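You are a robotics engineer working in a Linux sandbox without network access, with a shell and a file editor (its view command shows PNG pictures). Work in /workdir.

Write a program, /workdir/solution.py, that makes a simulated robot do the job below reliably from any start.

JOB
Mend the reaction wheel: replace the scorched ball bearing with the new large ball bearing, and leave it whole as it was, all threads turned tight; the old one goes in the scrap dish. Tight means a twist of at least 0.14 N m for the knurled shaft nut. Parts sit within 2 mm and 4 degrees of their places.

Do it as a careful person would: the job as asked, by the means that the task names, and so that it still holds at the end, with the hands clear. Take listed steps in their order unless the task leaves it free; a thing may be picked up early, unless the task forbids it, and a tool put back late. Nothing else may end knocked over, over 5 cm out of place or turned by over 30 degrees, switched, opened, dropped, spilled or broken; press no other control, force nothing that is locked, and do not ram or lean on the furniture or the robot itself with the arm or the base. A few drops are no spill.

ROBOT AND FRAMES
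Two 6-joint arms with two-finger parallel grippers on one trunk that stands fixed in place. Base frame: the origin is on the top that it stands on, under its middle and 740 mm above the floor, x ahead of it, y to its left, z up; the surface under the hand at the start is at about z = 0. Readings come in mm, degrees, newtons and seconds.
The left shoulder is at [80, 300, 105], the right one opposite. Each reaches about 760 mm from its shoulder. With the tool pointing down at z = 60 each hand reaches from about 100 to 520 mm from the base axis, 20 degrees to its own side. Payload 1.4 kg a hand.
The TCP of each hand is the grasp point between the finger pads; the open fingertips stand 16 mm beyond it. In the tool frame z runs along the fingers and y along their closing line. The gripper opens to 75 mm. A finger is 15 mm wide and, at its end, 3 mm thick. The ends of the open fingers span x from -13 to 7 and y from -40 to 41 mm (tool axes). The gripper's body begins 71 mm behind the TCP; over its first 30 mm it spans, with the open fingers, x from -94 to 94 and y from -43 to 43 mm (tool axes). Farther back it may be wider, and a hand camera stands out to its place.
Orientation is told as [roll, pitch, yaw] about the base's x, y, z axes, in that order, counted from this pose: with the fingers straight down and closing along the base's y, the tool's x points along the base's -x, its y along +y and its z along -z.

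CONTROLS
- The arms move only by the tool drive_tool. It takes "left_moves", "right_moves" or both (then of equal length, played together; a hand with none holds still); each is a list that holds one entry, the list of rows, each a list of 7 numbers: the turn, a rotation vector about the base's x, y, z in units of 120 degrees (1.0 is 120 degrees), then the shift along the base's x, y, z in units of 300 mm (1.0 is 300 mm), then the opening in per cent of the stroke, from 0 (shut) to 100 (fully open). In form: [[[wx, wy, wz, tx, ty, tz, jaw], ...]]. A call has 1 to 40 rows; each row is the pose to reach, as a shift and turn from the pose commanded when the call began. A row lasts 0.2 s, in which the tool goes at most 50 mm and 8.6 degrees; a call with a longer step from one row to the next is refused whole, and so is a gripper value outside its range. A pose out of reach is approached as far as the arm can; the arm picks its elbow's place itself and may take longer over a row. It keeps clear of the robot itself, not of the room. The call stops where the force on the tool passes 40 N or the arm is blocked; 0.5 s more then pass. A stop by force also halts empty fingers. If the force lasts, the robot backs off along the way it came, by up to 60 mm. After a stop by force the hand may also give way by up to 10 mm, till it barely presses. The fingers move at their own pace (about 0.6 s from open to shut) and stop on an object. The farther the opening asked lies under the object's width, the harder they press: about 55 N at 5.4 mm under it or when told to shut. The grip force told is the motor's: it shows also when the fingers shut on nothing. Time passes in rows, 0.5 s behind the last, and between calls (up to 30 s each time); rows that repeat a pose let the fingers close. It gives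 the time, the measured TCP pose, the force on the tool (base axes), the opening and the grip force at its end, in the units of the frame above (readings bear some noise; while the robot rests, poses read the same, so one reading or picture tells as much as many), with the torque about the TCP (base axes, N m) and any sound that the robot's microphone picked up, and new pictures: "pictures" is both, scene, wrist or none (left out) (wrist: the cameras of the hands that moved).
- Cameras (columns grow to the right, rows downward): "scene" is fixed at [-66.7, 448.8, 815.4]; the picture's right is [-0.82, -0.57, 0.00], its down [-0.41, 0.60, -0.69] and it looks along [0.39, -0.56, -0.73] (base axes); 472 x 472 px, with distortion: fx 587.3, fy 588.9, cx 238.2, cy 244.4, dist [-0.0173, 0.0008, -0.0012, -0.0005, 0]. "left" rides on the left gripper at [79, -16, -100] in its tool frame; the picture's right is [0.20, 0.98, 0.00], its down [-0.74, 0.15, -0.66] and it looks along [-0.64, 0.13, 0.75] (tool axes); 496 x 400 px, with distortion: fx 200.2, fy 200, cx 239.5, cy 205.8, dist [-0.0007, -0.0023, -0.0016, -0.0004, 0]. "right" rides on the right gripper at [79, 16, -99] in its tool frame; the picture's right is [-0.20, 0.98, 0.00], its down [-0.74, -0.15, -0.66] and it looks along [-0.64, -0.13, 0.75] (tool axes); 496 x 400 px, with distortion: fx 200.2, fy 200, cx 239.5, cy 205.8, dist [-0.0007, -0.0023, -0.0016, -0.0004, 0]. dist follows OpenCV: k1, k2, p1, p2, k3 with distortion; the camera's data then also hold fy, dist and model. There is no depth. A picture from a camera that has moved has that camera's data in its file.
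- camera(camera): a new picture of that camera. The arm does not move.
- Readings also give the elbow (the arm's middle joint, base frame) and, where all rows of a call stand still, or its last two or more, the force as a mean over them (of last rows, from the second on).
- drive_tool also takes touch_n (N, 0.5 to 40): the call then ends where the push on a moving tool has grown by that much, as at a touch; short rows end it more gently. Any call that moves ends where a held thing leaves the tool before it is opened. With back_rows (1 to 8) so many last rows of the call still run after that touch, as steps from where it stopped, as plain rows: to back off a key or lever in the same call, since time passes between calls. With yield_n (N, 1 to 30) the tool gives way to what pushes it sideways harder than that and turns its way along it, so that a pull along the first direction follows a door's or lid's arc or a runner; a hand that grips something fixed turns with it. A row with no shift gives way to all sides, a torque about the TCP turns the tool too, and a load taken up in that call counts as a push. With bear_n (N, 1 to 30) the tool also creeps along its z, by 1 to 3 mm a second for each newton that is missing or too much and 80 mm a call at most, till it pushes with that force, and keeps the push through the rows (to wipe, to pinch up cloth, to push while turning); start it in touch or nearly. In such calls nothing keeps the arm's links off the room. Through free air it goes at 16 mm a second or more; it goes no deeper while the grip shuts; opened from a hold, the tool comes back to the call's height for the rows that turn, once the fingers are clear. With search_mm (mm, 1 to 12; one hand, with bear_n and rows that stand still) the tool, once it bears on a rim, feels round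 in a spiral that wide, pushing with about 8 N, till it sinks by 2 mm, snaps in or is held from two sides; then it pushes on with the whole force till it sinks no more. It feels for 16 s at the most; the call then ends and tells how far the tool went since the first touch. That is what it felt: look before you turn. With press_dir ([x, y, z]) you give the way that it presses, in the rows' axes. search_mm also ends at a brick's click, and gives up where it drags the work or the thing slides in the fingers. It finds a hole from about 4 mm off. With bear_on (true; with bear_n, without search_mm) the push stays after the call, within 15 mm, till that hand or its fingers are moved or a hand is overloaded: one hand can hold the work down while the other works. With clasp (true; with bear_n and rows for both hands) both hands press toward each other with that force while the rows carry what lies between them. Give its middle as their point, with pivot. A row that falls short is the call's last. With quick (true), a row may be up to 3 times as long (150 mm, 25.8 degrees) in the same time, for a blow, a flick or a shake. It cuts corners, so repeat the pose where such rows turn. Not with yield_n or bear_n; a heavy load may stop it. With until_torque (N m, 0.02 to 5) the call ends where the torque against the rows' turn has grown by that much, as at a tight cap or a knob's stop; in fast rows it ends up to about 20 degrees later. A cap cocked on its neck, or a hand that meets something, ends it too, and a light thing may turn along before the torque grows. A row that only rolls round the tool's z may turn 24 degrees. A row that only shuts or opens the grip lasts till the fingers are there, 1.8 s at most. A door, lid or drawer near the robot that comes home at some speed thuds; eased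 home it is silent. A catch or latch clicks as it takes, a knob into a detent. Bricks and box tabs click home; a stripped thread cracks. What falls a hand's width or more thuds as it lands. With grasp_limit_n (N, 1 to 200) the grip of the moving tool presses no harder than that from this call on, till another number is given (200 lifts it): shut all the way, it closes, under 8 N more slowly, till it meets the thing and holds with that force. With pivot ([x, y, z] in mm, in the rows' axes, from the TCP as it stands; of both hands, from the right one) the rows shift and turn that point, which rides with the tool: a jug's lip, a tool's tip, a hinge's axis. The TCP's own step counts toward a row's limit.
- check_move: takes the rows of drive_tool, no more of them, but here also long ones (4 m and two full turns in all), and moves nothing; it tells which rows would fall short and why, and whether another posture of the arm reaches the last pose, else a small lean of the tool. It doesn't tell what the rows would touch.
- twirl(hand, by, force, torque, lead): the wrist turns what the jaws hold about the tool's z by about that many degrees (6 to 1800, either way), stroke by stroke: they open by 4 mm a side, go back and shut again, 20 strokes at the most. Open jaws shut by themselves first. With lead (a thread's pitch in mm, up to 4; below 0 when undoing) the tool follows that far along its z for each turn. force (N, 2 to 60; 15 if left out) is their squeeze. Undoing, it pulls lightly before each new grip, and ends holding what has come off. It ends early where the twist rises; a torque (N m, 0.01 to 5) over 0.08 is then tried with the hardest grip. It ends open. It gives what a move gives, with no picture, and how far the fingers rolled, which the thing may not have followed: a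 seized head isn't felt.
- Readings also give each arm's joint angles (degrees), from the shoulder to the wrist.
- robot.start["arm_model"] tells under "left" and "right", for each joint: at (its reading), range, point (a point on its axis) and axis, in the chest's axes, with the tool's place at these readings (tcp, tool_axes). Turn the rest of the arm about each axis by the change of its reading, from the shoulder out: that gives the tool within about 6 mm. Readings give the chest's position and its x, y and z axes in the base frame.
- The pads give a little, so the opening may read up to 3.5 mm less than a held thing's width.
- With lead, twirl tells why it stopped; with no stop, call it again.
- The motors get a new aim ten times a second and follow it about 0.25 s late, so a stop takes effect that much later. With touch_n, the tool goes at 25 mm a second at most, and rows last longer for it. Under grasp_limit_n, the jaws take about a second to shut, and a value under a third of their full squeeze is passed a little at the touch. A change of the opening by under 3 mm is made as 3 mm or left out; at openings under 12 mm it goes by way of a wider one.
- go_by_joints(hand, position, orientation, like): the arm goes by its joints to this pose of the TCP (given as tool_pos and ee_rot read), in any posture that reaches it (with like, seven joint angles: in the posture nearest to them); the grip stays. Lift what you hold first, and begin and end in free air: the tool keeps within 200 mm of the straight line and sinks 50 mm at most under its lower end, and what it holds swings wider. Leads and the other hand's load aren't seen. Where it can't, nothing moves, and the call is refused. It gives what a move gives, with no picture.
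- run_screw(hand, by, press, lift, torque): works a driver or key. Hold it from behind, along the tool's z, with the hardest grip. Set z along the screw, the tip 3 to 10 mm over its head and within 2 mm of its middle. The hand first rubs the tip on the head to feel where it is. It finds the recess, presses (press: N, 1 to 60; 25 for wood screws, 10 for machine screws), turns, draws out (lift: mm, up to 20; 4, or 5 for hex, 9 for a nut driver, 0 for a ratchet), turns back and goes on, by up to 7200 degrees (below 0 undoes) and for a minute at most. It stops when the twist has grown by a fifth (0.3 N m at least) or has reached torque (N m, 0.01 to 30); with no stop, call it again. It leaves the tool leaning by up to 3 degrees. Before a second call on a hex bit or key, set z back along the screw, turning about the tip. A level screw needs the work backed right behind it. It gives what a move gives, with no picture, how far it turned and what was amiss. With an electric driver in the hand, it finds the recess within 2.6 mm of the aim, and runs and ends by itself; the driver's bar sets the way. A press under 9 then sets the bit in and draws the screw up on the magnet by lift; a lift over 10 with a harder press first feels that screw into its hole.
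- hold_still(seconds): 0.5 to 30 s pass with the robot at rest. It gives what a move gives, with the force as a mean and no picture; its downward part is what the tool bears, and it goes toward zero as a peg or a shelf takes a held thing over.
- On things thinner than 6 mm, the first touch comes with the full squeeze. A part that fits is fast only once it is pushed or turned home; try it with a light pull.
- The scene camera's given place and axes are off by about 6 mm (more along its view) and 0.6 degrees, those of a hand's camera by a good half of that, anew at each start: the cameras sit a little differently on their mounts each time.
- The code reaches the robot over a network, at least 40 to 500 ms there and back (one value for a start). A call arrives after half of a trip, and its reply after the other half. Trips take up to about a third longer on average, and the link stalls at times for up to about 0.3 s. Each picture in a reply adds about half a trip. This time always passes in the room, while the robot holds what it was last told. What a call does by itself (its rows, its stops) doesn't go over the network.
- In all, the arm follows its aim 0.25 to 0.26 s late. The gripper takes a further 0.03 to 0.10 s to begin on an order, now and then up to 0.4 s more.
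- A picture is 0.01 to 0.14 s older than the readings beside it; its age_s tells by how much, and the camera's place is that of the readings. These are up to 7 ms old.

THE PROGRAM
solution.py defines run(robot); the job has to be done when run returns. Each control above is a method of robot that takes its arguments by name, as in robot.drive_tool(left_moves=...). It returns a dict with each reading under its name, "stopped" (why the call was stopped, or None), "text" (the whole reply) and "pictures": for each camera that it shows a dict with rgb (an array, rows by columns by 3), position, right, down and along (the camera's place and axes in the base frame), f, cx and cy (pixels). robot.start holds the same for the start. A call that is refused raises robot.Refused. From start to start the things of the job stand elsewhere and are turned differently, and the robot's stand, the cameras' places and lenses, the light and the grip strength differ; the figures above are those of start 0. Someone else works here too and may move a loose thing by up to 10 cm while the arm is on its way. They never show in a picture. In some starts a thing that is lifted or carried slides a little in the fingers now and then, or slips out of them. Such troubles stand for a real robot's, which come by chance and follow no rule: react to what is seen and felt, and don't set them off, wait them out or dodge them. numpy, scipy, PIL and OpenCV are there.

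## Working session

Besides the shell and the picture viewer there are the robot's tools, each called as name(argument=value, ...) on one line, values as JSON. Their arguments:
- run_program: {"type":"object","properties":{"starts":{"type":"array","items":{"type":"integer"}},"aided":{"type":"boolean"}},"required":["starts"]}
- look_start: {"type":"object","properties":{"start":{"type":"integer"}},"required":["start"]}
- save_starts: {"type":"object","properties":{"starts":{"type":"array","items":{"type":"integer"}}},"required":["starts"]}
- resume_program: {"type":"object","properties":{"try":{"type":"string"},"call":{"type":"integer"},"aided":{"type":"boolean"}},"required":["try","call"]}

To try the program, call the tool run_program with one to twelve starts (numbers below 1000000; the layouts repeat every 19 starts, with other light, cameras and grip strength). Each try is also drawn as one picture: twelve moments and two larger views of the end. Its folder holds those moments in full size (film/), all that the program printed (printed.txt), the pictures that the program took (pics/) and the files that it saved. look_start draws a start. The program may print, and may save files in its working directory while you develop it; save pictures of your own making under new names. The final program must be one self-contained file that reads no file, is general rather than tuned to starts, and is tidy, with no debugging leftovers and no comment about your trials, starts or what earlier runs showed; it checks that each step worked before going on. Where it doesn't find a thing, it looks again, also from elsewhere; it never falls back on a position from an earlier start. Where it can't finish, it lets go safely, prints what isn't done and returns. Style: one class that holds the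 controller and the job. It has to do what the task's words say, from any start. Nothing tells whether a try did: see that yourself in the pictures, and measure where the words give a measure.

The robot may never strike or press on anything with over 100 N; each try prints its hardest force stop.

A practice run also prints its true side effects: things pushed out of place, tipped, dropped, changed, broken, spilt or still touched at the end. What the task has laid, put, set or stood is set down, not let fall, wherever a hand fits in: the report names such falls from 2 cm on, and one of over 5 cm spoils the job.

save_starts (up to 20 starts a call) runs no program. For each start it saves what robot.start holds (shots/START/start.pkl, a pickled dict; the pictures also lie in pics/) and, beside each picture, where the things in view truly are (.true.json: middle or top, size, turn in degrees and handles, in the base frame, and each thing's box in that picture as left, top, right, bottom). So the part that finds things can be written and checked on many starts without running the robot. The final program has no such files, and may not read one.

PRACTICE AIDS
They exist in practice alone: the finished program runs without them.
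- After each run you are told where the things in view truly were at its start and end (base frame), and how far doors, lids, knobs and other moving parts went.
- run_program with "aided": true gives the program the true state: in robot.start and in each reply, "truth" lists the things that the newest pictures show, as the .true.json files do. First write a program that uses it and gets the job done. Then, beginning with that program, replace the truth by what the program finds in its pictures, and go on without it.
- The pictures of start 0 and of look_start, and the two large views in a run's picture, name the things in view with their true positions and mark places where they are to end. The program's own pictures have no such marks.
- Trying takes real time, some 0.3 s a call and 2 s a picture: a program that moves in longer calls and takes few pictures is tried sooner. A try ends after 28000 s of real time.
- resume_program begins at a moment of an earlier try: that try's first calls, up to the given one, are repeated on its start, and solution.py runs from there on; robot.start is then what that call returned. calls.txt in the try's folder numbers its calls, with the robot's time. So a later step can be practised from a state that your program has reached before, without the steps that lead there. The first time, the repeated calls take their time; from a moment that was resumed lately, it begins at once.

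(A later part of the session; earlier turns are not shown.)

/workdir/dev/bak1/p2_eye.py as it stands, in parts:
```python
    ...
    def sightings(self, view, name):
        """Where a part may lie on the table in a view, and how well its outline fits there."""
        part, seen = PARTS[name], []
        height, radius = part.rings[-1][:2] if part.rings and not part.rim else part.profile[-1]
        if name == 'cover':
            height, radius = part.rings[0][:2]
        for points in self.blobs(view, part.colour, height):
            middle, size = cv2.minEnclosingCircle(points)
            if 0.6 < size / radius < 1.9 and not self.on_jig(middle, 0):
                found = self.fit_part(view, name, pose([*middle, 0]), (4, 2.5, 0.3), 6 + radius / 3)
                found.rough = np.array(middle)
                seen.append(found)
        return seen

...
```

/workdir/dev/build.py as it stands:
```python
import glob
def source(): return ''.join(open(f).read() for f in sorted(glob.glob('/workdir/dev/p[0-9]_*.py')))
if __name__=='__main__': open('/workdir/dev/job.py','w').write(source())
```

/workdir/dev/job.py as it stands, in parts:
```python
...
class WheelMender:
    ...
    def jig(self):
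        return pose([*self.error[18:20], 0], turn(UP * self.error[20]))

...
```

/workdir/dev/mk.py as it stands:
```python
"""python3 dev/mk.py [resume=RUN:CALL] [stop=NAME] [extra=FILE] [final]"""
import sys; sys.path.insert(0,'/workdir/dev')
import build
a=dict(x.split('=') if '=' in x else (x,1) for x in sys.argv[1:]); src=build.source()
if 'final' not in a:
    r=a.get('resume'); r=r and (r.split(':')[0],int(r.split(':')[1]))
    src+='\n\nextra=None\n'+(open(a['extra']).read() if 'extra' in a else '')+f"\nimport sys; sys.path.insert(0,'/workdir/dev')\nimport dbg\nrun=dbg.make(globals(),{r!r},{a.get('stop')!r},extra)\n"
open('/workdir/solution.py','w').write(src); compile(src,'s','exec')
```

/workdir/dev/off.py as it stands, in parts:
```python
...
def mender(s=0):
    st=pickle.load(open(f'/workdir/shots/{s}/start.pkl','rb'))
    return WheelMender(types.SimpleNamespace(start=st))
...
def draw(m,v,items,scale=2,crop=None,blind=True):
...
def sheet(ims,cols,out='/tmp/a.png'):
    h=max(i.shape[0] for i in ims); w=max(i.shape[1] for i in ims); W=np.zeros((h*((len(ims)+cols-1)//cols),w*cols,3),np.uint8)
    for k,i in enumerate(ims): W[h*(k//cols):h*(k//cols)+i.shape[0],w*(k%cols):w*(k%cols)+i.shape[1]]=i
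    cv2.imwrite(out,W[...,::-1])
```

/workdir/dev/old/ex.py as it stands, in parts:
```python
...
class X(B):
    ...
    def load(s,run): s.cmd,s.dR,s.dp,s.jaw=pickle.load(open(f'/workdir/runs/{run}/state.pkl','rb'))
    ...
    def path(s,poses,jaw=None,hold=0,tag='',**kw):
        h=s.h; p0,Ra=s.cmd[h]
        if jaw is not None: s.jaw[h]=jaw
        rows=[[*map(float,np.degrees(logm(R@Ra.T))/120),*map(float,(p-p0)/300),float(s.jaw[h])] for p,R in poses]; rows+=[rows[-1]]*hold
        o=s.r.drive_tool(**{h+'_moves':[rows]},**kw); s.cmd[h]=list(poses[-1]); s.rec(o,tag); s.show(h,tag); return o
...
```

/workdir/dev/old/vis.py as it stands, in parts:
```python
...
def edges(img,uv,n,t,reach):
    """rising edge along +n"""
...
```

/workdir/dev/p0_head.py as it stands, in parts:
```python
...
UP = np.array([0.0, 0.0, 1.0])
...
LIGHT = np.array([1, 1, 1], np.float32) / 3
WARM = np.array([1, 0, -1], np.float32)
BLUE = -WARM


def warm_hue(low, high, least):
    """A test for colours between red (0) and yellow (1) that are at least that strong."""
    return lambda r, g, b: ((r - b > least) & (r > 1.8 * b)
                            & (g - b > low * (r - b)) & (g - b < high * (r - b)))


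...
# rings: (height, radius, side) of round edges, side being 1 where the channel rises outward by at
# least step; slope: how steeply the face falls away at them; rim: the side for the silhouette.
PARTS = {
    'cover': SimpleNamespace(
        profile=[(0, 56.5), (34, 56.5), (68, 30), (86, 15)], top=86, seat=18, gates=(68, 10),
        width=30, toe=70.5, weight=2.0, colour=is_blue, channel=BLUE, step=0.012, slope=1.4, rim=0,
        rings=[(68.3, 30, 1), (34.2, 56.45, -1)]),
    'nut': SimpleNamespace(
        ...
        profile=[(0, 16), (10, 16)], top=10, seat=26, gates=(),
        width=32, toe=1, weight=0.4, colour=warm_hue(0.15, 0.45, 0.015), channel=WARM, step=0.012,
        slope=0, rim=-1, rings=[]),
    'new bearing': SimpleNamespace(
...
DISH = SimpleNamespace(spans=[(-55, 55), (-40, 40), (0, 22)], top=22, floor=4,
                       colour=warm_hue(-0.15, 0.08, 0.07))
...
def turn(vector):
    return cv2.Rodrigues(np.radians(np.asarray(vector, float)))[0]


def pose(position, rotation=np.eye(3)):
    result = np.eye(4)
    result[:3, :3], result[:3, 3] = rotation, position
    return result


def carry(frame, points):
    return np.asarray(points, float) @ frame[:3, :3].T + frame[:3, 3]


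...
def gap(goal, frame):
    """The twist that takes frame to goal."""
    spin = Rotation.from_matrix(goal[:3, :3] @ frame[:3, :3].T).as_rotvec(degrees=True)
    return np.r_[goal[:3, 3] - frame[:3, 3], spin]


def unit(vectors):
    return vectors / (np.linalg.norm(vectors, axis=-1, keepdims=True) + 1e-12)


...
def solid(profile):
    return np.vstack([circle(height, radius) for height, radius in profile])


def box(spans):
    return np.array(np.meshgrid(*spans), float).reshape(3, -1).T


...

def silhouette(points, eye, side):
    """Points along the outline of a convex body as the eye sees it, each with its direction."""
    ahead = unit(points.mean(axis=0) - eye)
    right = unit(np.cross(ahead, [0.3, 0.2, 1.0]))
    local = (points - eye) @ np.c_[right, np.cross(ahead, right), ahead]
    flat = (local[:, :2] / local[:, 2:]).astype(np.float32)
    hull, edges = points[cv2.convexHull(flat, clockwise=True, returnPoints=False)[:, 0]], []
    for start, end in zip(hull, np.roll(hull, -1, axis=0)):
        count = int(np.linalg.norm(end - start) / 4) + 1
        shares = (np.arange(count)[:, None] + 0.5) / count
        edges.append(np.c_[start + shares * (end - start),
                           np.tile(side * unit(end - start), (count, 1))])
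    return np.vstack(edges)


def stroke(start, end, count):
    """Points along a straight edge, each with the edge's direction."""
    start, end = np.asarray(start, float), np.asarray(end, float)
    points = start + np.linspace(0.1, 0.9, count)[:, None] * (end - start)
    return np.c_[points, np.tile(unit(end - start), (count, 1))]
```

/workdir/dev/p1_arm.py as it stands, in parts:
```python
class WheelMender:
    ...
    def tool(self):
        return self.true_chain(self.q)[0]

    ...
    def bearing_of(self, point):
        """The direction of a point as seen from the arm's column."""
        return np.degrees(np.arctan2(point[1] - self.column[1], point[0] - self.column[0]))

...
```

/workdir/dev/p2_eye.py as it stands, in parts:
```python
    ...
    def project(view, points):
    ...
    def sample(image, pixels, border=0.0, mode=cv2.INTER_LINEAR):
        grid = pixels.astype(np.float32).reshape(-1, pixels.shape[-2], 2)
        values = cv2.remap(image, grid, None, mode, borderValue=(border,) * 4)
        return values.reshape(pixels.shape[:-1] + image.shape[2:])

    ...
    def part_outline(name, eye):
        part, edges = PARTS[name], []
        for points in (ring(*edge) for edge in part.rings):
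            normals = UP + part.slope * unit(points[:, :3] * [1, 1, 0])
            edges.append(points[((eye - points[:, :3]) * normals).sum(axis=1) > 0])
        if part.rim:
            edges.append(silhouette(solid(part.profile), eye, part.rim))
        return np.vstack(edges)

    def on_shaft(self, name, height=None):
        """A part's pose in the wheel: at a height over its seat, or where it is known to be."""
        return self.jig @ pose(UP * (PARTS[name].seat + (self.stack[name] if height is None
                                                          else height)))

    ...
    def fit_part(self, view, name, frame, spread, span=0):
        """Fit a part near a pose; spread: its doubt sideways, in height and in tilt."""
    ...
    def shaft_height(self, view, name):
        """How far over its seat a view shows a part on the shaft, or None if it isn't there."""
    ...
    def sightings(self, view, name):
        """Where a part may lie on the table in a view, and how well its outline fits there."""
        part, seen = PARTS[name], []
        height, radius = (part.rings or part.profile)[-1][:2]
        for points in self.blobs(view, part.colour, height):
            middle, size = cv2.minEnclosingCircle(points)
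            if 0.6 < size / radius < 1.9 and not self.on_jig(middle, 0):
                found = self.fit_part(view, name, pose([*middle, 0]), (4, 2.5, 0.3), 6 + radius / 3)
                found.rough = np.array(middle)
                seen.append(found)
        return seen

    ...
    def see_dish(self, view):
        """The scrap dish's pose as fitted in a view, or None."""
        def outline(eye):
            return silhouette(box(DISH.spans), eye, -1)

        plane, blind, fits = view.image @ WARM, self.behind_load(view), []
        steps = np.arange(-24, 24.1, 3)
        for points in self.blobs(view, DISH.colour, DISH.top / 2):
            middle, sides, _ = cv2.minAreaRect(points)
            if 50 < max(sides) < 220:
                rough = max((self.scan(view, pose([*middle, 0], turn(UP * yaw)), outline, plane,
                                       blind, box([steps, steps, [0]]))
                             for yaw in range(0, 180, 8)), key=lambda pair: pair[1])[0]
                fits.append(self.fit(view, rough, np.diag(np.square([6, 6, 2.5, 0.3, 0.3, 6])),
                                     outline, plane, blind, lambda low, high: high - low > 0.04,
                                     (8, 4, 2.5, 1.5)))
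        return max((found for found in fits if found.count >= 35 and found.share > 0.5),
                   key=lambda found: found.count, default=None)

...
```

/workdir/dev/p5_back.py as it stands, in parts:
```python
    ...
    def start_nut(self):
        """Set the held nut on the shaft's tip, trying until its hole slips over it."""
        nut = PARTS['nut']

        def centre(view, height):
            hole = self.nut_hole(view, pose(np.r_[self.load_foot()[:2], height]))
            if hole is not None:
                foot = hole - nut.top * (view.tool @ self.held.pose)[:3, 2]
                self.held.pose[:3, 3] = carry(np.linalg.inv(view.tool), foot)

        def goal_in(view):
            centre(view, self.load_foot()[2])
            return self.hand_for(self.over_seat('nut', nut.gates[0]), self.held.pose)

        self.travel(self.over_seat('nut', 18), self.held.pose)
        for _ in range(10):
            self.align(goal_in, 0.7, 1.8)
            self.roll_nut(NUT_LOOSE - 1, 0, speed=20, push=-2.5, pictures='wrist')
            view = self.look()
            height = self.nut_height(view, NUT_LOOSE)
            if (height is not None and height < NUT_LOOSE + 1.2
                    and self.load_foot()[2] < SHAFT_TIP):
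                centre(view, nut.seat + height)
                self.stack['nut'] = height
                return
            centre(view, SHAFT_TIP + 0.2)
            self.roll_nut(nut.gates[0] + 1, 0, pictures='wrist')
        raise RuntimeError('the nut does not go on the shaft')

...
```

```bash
            else:
                stops += 1
            self.held = None
            if stops >= 2 and height < 0.5 and self.yaw_of(self.grip_of(name)) > STROKE - 60:
                self.set_jaw(44)
                self.rise(30)
                return
        raise RuntimeError('the nut does not get tight')
E
cat > dev/p9_main.py <<'E'

    # ---------------------------------------------------------------- the job

    def recover(self, name):
        """After a setback: free the hand if need be, and find out whether the part is in the wheel."""
        if self.held and name not in self.stack:
            self.rise(15)
            return
        self.held = None
        self.set_jaw(min(max(self.width, PARTS[name].width) + 14, 75))
        self.rise(max(110 - self.tool[2, 3], 25))
        if name in self.places:
            return
        self.stack.pop(name, None)
        height = self.shaft_height(self.above_shaft('cover', self.shaft_grip('cover')), name)
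        if height is not None:
            self.stack[name] = max(height, 0)

    def persist(self, action, name):
        for attempts_left in range(5, -1, -1):
            try:
                return action(name)
            except RuntimeError as error:
                if not attempts_left:
                    raise
                print('Trying again, as %s.' % error)
                self.recover(name)

    def steps(self):
        plan = [('take the cover off', self.park, 'cover'),
                ('take the nut off', self.park, 'nut'),
                ('take the flywheel off', self.park, 'flywheel'),
                ('scrap the old bearing', self.scrap, 'old bearing'),
                ('fit the new bearing', self.press_on, 'new bearing'),
                ('fit the flywheel', self.press_on, 'flywheel'),
                ('tighten the nut', self.screw_on, 'nut'),
                ('fit the cover', self.press_on, 'cover')]
        return [('find', self.survey)] + [
            (text, lambda a=action, n=name: self.persist(a, n)) for text, action, name in plan]

    def work(self):
        for name, step in self.steps():
            step()


def run(robot):
    WheelMender(robot).work()
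E
python3 - <<'E'
p='/workdir/dev/p0_head.py'; s=open(p).read()
s=s.replace("STROKE = 110.0","TIGHT = 0.25  # N m at which a stroke ends; 0.14 is asked for\nSTROKE = 110.0")
open(p,'w').write(s)
p='/workdir/dev/dbg.py'; s=open(p).read()
s=s.replace("def note(s,o):","def note_true(s,o):").replace("s.note(robot.start)","s.note_true(robot.start)").replace("s.n+=1; s.note(o)","s.n+=1; s.note_true(o)")
s=s.replace("d.stack=list(s.stack)","d.stack=dict(s.stack)")
s=s.replace("""        def truths(s):""","""        def shaft_height(s,v,n):
            r=W.shaft_height(s,v,n); print('     shaft height',n,r and round(r,2)); return r
        def see_dish(s,v):
            r=W.see_dish(s,v); print('     dish',r and (r.count,round(r.share,2),f(s.rel(r.pose)),round(gap(r.pose,np.eye(4))[5]))); return r
        def recover(s,n):
            s.check('recover'); W.recover(s,n); s.check('recovered')
        def truths(s):""")
open(p,'w').write(s)
E
cat > /tmp/t1.py <<'E'
import sys; sys.path.insert(0,'/workdir/dev')
from off import *
import time
m=mender(0); c=pickle.load(open('runs/015_start0/ck_197.pkl','rb')); m.__dict__.update(c); m.stack={}
for run in ('012','013','014','015'):
  for v in pickle.load(open(f'runs/{run}_start0/views.pkl','rb')):
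    v.image=v.image.astype(np.float32); m.error[18:]=[*v.jig[:2,3],gap(v.jig,np.eye(4))[5]]
    rel=lambda T:carry(np.linalg.inv(v.jig),T[:3,3])
    if v.n in (7,96,97,100):
        t=time.time(); d=m.see_dish(v); print(v.n,d and (d.count,d.share,rel(d.pose),gap(d.pose,np.eye(4))[5]),time.time()-t)
        if d: m.places['dish']=d.pose; print(m.in_dish(v,'old bearing'))
    if v.n in (8,20,71,86,119,136,165,196,384):
        print(v.n,{n:(lambda h:h and round(h,2))(m.shaft_height(v,n)) for n in PARTS})
    if v.n in (146,147,152,157,162): print(v.n,m.nut_height(v,7))
E
python3 /tmp/t1.py
```

```text
7 None 0.11136841773986816
7 None 0.005057573318481445
7 None 0.0044705867767333984
7 None 0.0044367313385009766
7 (44, np.float64(0.8461538461538461), array([  51.81, -286.4 ,    1.16]), np.float64(91.96326046542875)) 0.11594271659851074
False
7 None 0.10793185234069824
8 {'cover': np.float64(0.62), 'nut': None, 'small bearing': None, 'flywheel': None, 'old bearing': None, 'new bearing': None}
20 {'cover': None, 'nut': np.float64(0.19), 'small bearing': None, 'flywheel': np.float64(0.94), 'old bearing': None, 'new bearing': None}
71 {'cover': None, 'nut': None, 'small bearing': np.float64(0.04), 'flywheel': np.float64(0.92), 'old bearing': None, 'new bearing': None}
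86 {'cover': None, 'nut': None, 'small bearing': None, 'flywheel': None, 'old bearing': np.float64(9.78), 'new bearing': None}
96 (56, np.float64(0.6746987951807228), array([  54.73, -309.03,    0.61]), np.float64(90.74346989162119)) 0.11474132537841797
False
97 (54, np.float64(0.627906976744186), array([  51.24, -303.13,   -2.26]), np.float64(90.59668742601357)) 0.07655215263366699
True
119 {'cover': None, 'nut': None, 'small bearing': None, 'flywheel': None, 'old bearing': None, 'new bearing': np.float64(1.01)}
136 {'cover': None, 'nut': None, 'small bearing': np.float64(0.09), 'flywheel': np.float64(0.65), 'old bearing': None, 'new bearing': None}
146 12.09021854779781
147 7.546093797359903
152 None
157 7.8443958636165245
162 7.662534891783383
165 {'cover': None, 'nut': np.float64(6.92), 'small bearing': None, 'flywheel': np.float64(0.74), 'old bearing': None, 'new bearing': None}
196 {'cover': None, 'nut': np.float64(0.69), 'small bearing': None, 'flywheel': np.float64(0.48), 'old bearing': None, 'new bearing': None}
384 {'cover': None, 'nut': np.float64(0.11), 'small bearing': None, 'flywheel': np.float64(0.51), 'old bearing': None, 'new bearing': None}
```

```bash
cd /workdir; cat > /tmp/t1.py <<'E'
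import sys; sys.path.insert(0,'/workdir/dev')
from off import *
m=mender(0); c=pickle.load(open('runs/015_start0/ck_197.pkl','rb')); m.__dict__.update(c); m.stack={}
ims=[]
PARTS['old bearing'].rings=[(10.3,8.9,-1),(10.3,12.87,1)]; PARTS['old bearing'].rim=0; PARTS['old bearing'].step=0.004
for run in ('012','013'):
  for v in pickle.load(open(f'runs/{run}_start0/views.pkl','rb')):
    v.image=v.image.astype(np.float32); m.error[18:]=[*v.jig[:2,3],gap(v.jig,np.eye(4))[5]]
    if v.n in (96,97):
        d=m.see_dish(v); ims.append(draw(m,v,[(d.pose,lambda e:silhouette(box(DISH.spans),e,-1))],scale=2,crop=(d.pose[:3,3],250)))
    if v.n in (86,88,96):
        T=m.on_shaft('old bearing',0) if v.n<90 else v.tool@v.held.pose
        r=m.fit_part(v,'old bearing',T,(1,1,1),2); print(v.n,r.count,r.share,gap(r.pose,T),m.shaft_height(v,'old bearing'))
        P=m.project(v,carry(r.pose,np.c_[-np.arange(4,19,1.),np.zeros(15),np.full(15,10.3)]@turn(UP*-m.bearing_of(T[:3,3]))))
        print(np.round(m.sample(v.image,P[None])[0].T*100,1))
        v.image*=3; ims.append(draw(m,v,[(r.pose,'old bearing')] if v.n==88 else [],scale=6,crop=(T[:3,3]+UP*8,250),blind=False))
sheet(ims,3)
E
python3 /tmp/t1.py
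```

```text
86 45 0.75 [-0.41  0.26  1.22 -0.09 -0.37  0.  ] 1.8207857645075123
[[1.4 2.6 2.6 4.4 5.4 1.7 1.  0.9 1.8 5.1 7.5 8.1 6.1 3.3 2.9]
 [1.2 1.9 1.6 2.  2.7 0.7 0.6 0.8 1.  2.  2.3 3.  2.3 1.  1.1]
 [1.1 1.7 0.9 0.9 1.  0.2 0.4 0.6 0.5 0.7 0.7 0.8 0.6 0.2 0.4]]
88 38 0.6333333333333333 [-0.52  0.47  0.97  0.38  0.21  0.  ] 0.888237418453258
[[1.6 1.1 1.2 2.5 3.7 1.3 0.6 0.4 0.9 3.8 6.1 6.9 6.6 4.  3.5]
 [1.6 0.9 0.7 1.1 1.4 0.5 0.4 0.4 0.6 1.7 2.3 2.3 2.7 1.1 1.1]
 [1.5 0.7 0.3 0.4 0.5 0.2 0.3 0.3 0.3 0.7 0.6 0.5 0.6 0.2 0.2]]
96 16 0.2909090909090909 [-1.08  1.7  -0.23 -1.93 -0.65 -0.  ] None
[[ 7.6  6.5  3.3  1.7  1.1  1.   0.9  3.   4.6  8.  11.   8.2  8.5  8.7  7.2]
 [ 0.4  1.2  1.1  0.8  0.7  0.7  0.5  1.1  1.3  2.7  3.6  1.9  1.7  1.8  0.6]
 [ 0.3  0.6  0.3  0.2  0.6  0.6  0.2  0.4  0.3  0.7  1.2  0.5  0.6  0.7  0.3]]
```

View /tmp/a.png

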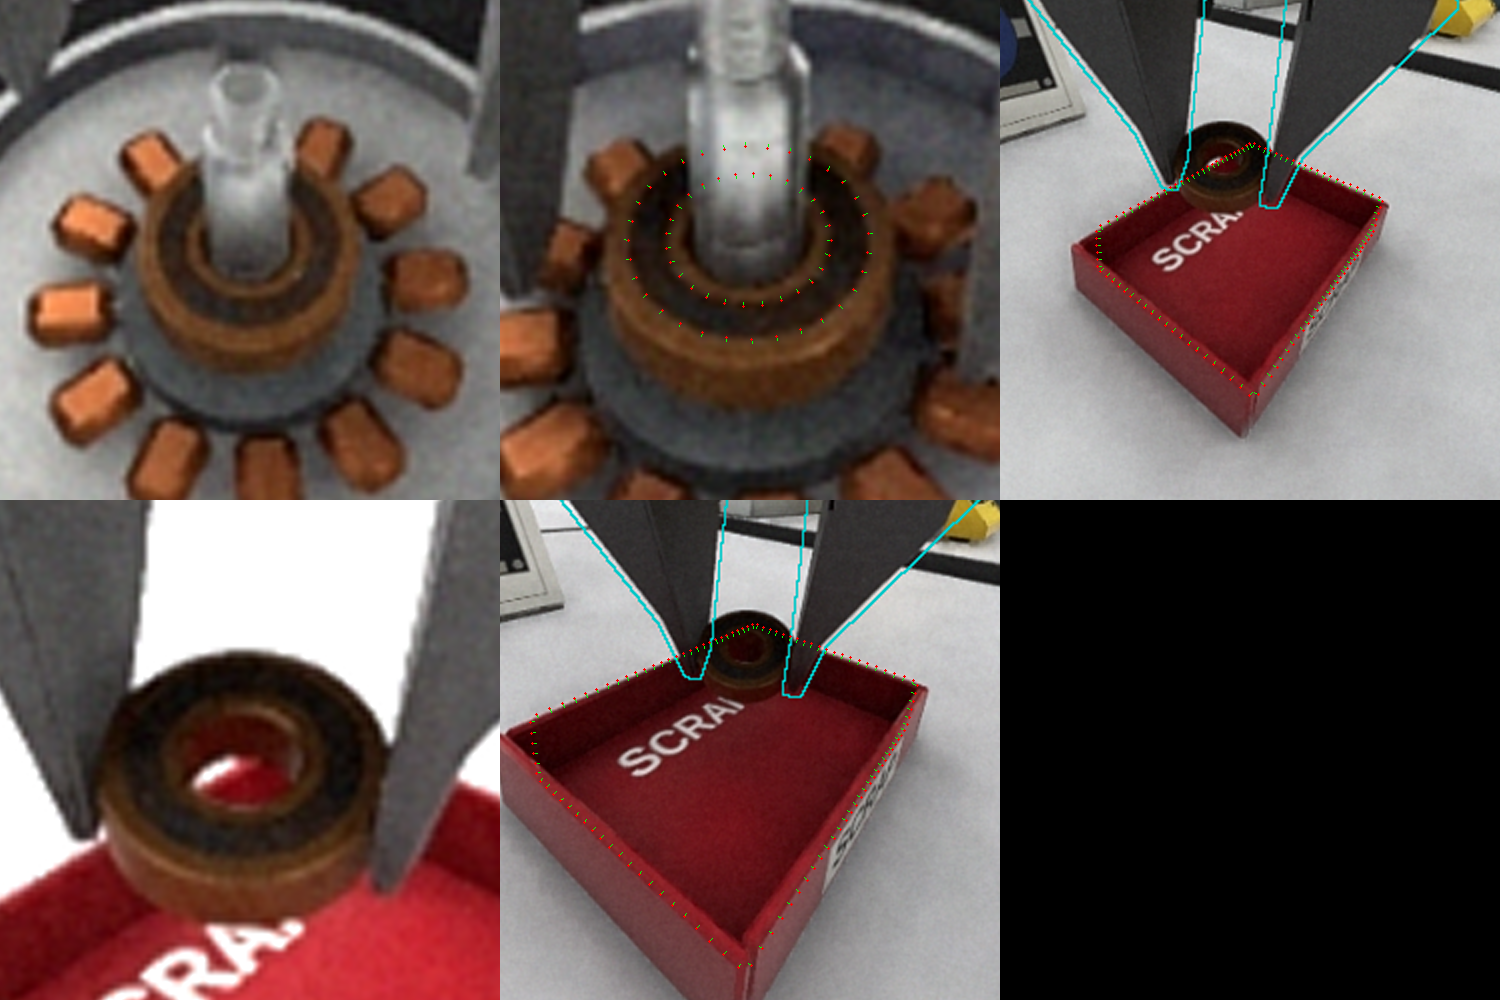

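```bash
cd /workdir; cat > dev/ed.py <<'E'
def sub(p,*pairs):
    p='/workdir/dev/'+p; s=open(p).read()
    for a,b in zip(pairs[::2],pairs[1::2]):
        assert s.count(a)==1,(p,a,s.count(a)); s=s.replace(a,b)
    open(p,'w').write(s)
def cut(p,start,end,new):
    p='/workdir/dev/'+p; s=open(p).read(); assert s.count(start)==1,(start,s.count(start))
    a=s.index(start); b=s.index(end,a+1) if end else len(s); open(p,'w').write(s[:a]+new+s[b:])
E
python3 - <<'E'
import sys; sys.path.insert(0,'/workdir/dev')
from ed import *
sub('p0_head.py',"""colour=warm_hue(0.15, 0.45, 0.015), channel=WARM, step=0.012,
        slope=0, rim=-1, rings=[]),""","""colour=warm_hue(0.15, 0.45, 0.015), channel=LIGHT, step=0.004,
        slope=0, rim=0, rings=[(10.3, 8.4, -1), (10.3, 12.7, 1), (10, 16, 1)]),""",
"; rim: the side for the silhouette.",".",
"def silhouette(points, eye, side):","def silhouette(points, eye):","np.tile(side * unit(end - start), (count, 1))","np.tile(unit(end - start), (count, 1))")
p='/workdir/dev/p0_head.py'; s=open(p).read(); s=s.replace(" rim=0,",""); open(p,'w').write(s)
sub('p2_eye.py',"""        if part.rim:
            edges.append(silhouette(solid(part.profile), eye, part.rim))
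""","","(part.rings or part.profile)[-1][:2]","part.rings[-1][:2]",
"silhouette(box(DISH.spans), eye, -1)","silhouette(box(DISH.spans), eye)",
"plane, blind, fits = view.image @ WARM,","plane, blind, fits = view.image @ LIGHT,","lambda low, high: high - low > 0.04","lambda low, high: low < 0.6 * high")
sub('p5_back.py',"NUT_LOOSE + 1.2\n","NUT_LOOSE + 1.6\n")
E
cat > /tmp/t1.py <<'E'
import sys; sys.path.insert(0,'/workdir/dev')
from off import *
m=mender(0); c=pickle.load(open('runs/015_start0/ck_197.pkl','rb')); m.__dict__.update(c); m.stack={}
for run in ('012','013','014'):
  for v in pickle.load(open(f'runs/{run}_start0/views.pkl','rb')):
    v.image=v.image.astype(np.float32); m.error[18:]=[*v.jig[:2,3],gap(v.jig,np.eye(4))[5]]
    rel=lambda T:carry(np.linalg.inv(v.jig),T[:3,3])
    if v.n in (7,96,97,8,86,119):
        d=m.see_dish(v); print(v.n,d and (d.count,d.share,rel(d.pose),gap(d.pose,np.eye(4))[5]))
    if v.n in (8,20,71,86,87,88,119,136):
        print(v.n,{n:(lambda h:h and round(float(h),2))(m.shaft_height(v,n)) for n in PARTS})
    if v.n in (96,97):
        T=v.tool@v.held.pose; r=m.fit_part(v,'old bearing',T,(1.5,1.5,1.5),4); print(v.n,r.count,r.share,gap(r.pose,T))
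E
python3 /tmp/t1.py
```

```text
7 (98, np.float64(0.8909090909090909), array([  50.99, -294.58,   -3.3 ]), np.float64(89.49062039839725))
7 None
7 None
7 None
7 (50, np.float64(1.0), array([  50.09, -292.69,   -1.33]), np.float64(91.15722690984735))
7 (83, np.float64(0.9651162790697675), array([  51.24, -294.45,   -2.19]), np.float64(91.05071317973946))
8 (42, np.float64(0.7636363636363637), array([  50.63, -293.61,   -1.44]), np.float64(90.16822921140496))
8 {'cover': 0.62, 'nut': None, 'small bearing': None, 'flywheel': None, 'old bearing': None, 'new bearing': None}
20 {'cover': None, 'nut': 0.19, 'small bearing': None, 'flywheel': 0.94, 'old bearing': None, 'new bearing': None}
71 {'cover': None, 'nut': None, 'small bearing': 0.04, 'flywheel': 0.92, 'old bearing': None, 'new bearing': None}
86 (41, np.float64(0.7884615384615384), array([  50.6 , -293.19,   -0.72]), np.float64(90.08140967042077))
86 {'cover': None, 'nut': None, 'small bearing': None, 'flywheel': None, 'old bearing': 3.34, 'new bearing': None}
87 {'cover': None, 'nut': None, 'small bearing': None, 'flywheel': None, 'old bearing': None, 'new bearing': None}
88 {'cover': None, 'nut': None, 'small bearing': None, 'flywheel': None, 'old bearing': None, 'new bearing': None}
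96 None
96 31 0.4025974025974026 [ 0.37 -0.77 -0.31  2.66 -0.18  0.  ]
97 None
97 38 0.5 [-0.59  0.95  0.37 -0.01 -0.39  0.  ]
119 (45, np.float64(0.7894736842105263), array([  50.73, -293.21,   -0.52]), np.float64(90.13531700524798))
119 {'cover': None, 'nut': None, 'small bearing': None, 'flywheel': None, 'old bearing': None, 'new bearing': 1.01}
136 {'cover': None, 'nut': None, 'small bearing': 0.09, 'flywheel': 0.65, 'old bearing': None, 'new bearing': None}
```

```bash
cd /workdir; python3 - <<'E'
import sys; sys.path.insert(0,'/workdir/dev')
from ed import *
sub('p0_head.py',"""channel=LIGHT, step=0.004,
        slope=0, rings=[(10.3, 8.4, -1), (10.3, 12.7, 1), (10, 16, 1)]),""","""channel=WARM, step=0.004,
        slope=0, rings=[(10.3, 8.4, -1), (10.3, 12.7, 1)]),""")
E
cat > /tmp/t1.py <<'E'
import sys; sys.path.insert(0,'/workdir/dev')
from off import *
m=mender(0); c=pickle.load(open('runs/015_start0/ck_197.pkl','rb')); m.__dict__.update(c); m.stack={}
ims=[]
of=m.fit
def fit(v,T,*a,**k):
    r=of(v,T,*a,**k); print(r.count,r.share,carry(np.linalg.inv(v.jig),T[:3,3]),gap(r.pose,T)); o=lambda e:silhouette(box(DISH.spans),e)
    ims.append(draw(m,v,[(T,o)],scale=1));ims.append(draw(m,v,[(r.pose,o)],scale=1)); return r
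m.fit=fit
for run in ('013',):
  for v in pickle.load(open(f'runs/{run}_start0/views.pkl','rb')):
    v.image=v.image.astype(np.float32); m.error[18:]=[*v.jig[:2,3],gap(v.jig,np.eye(4))[5]]
    if v.n in (96,97):
        d=m.see_dish(v)
sheet(ims,2)
E
python3 /tmp/t1.py
```

```text
32 0.3764705882352941 [  54.44 -299.21    0.  ] [-2.46  2.22  4.35 -0.95 -0.   -3.65]
30 0.35294117647058826 [  50.17 -294.23    0.  ] [-2.89  1.58  0.8  -0.37  0.3  -3.26]
```

View /tmp/a.png

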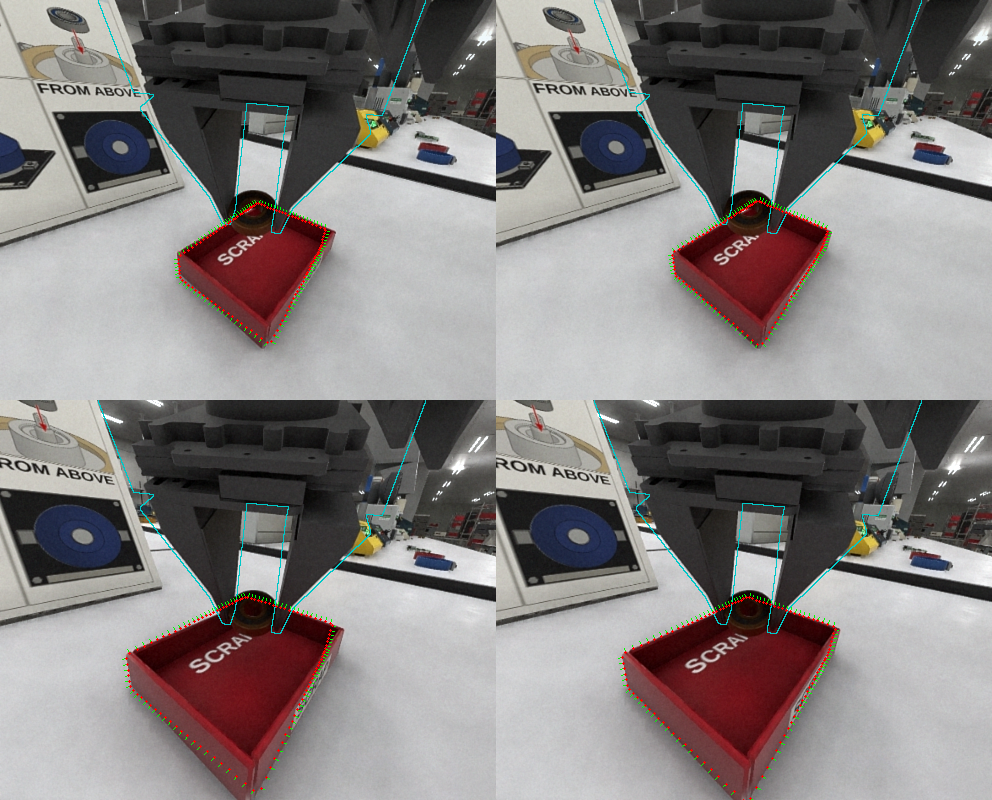

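```bash
cd /workdir; python3 - <<'E'
import sys; sys.path.insert(0,'/workdir/dev')
from ed import *
sub('p2_eye.py',"plane, blind, fits = view.image @ LIGHT,","plane, blind, fits = view.image @ NOT_RED,","(8, 4, 2.5, 1.5)))","WIDE_REACHES))","found.count >= 35 and found.share > 0.5","found.count >= 30 and found.share > 0.35")
sub('p0_head.py',"BLUE = -WARM\n","BLUE = -WARM\nNOT_RED = np.array([-0.4, 0.7, 0.7], np.float32)\n")
E
python3 /tmp/t1.py
```

```text
69 0.8117647058823529 [  54.44 -299.21    0.  ] [-5.31  3.81  6.18 -0.77  0.49  2.28]
65 0.7647058823529411 [  50.17 -294.23    0.  ] [-4.91  2.77  1.76 -0.36  0.95 -5.42]
```

```bash
cd /workdir
python3 dev/mk.py; nproc
```

```text
2
```

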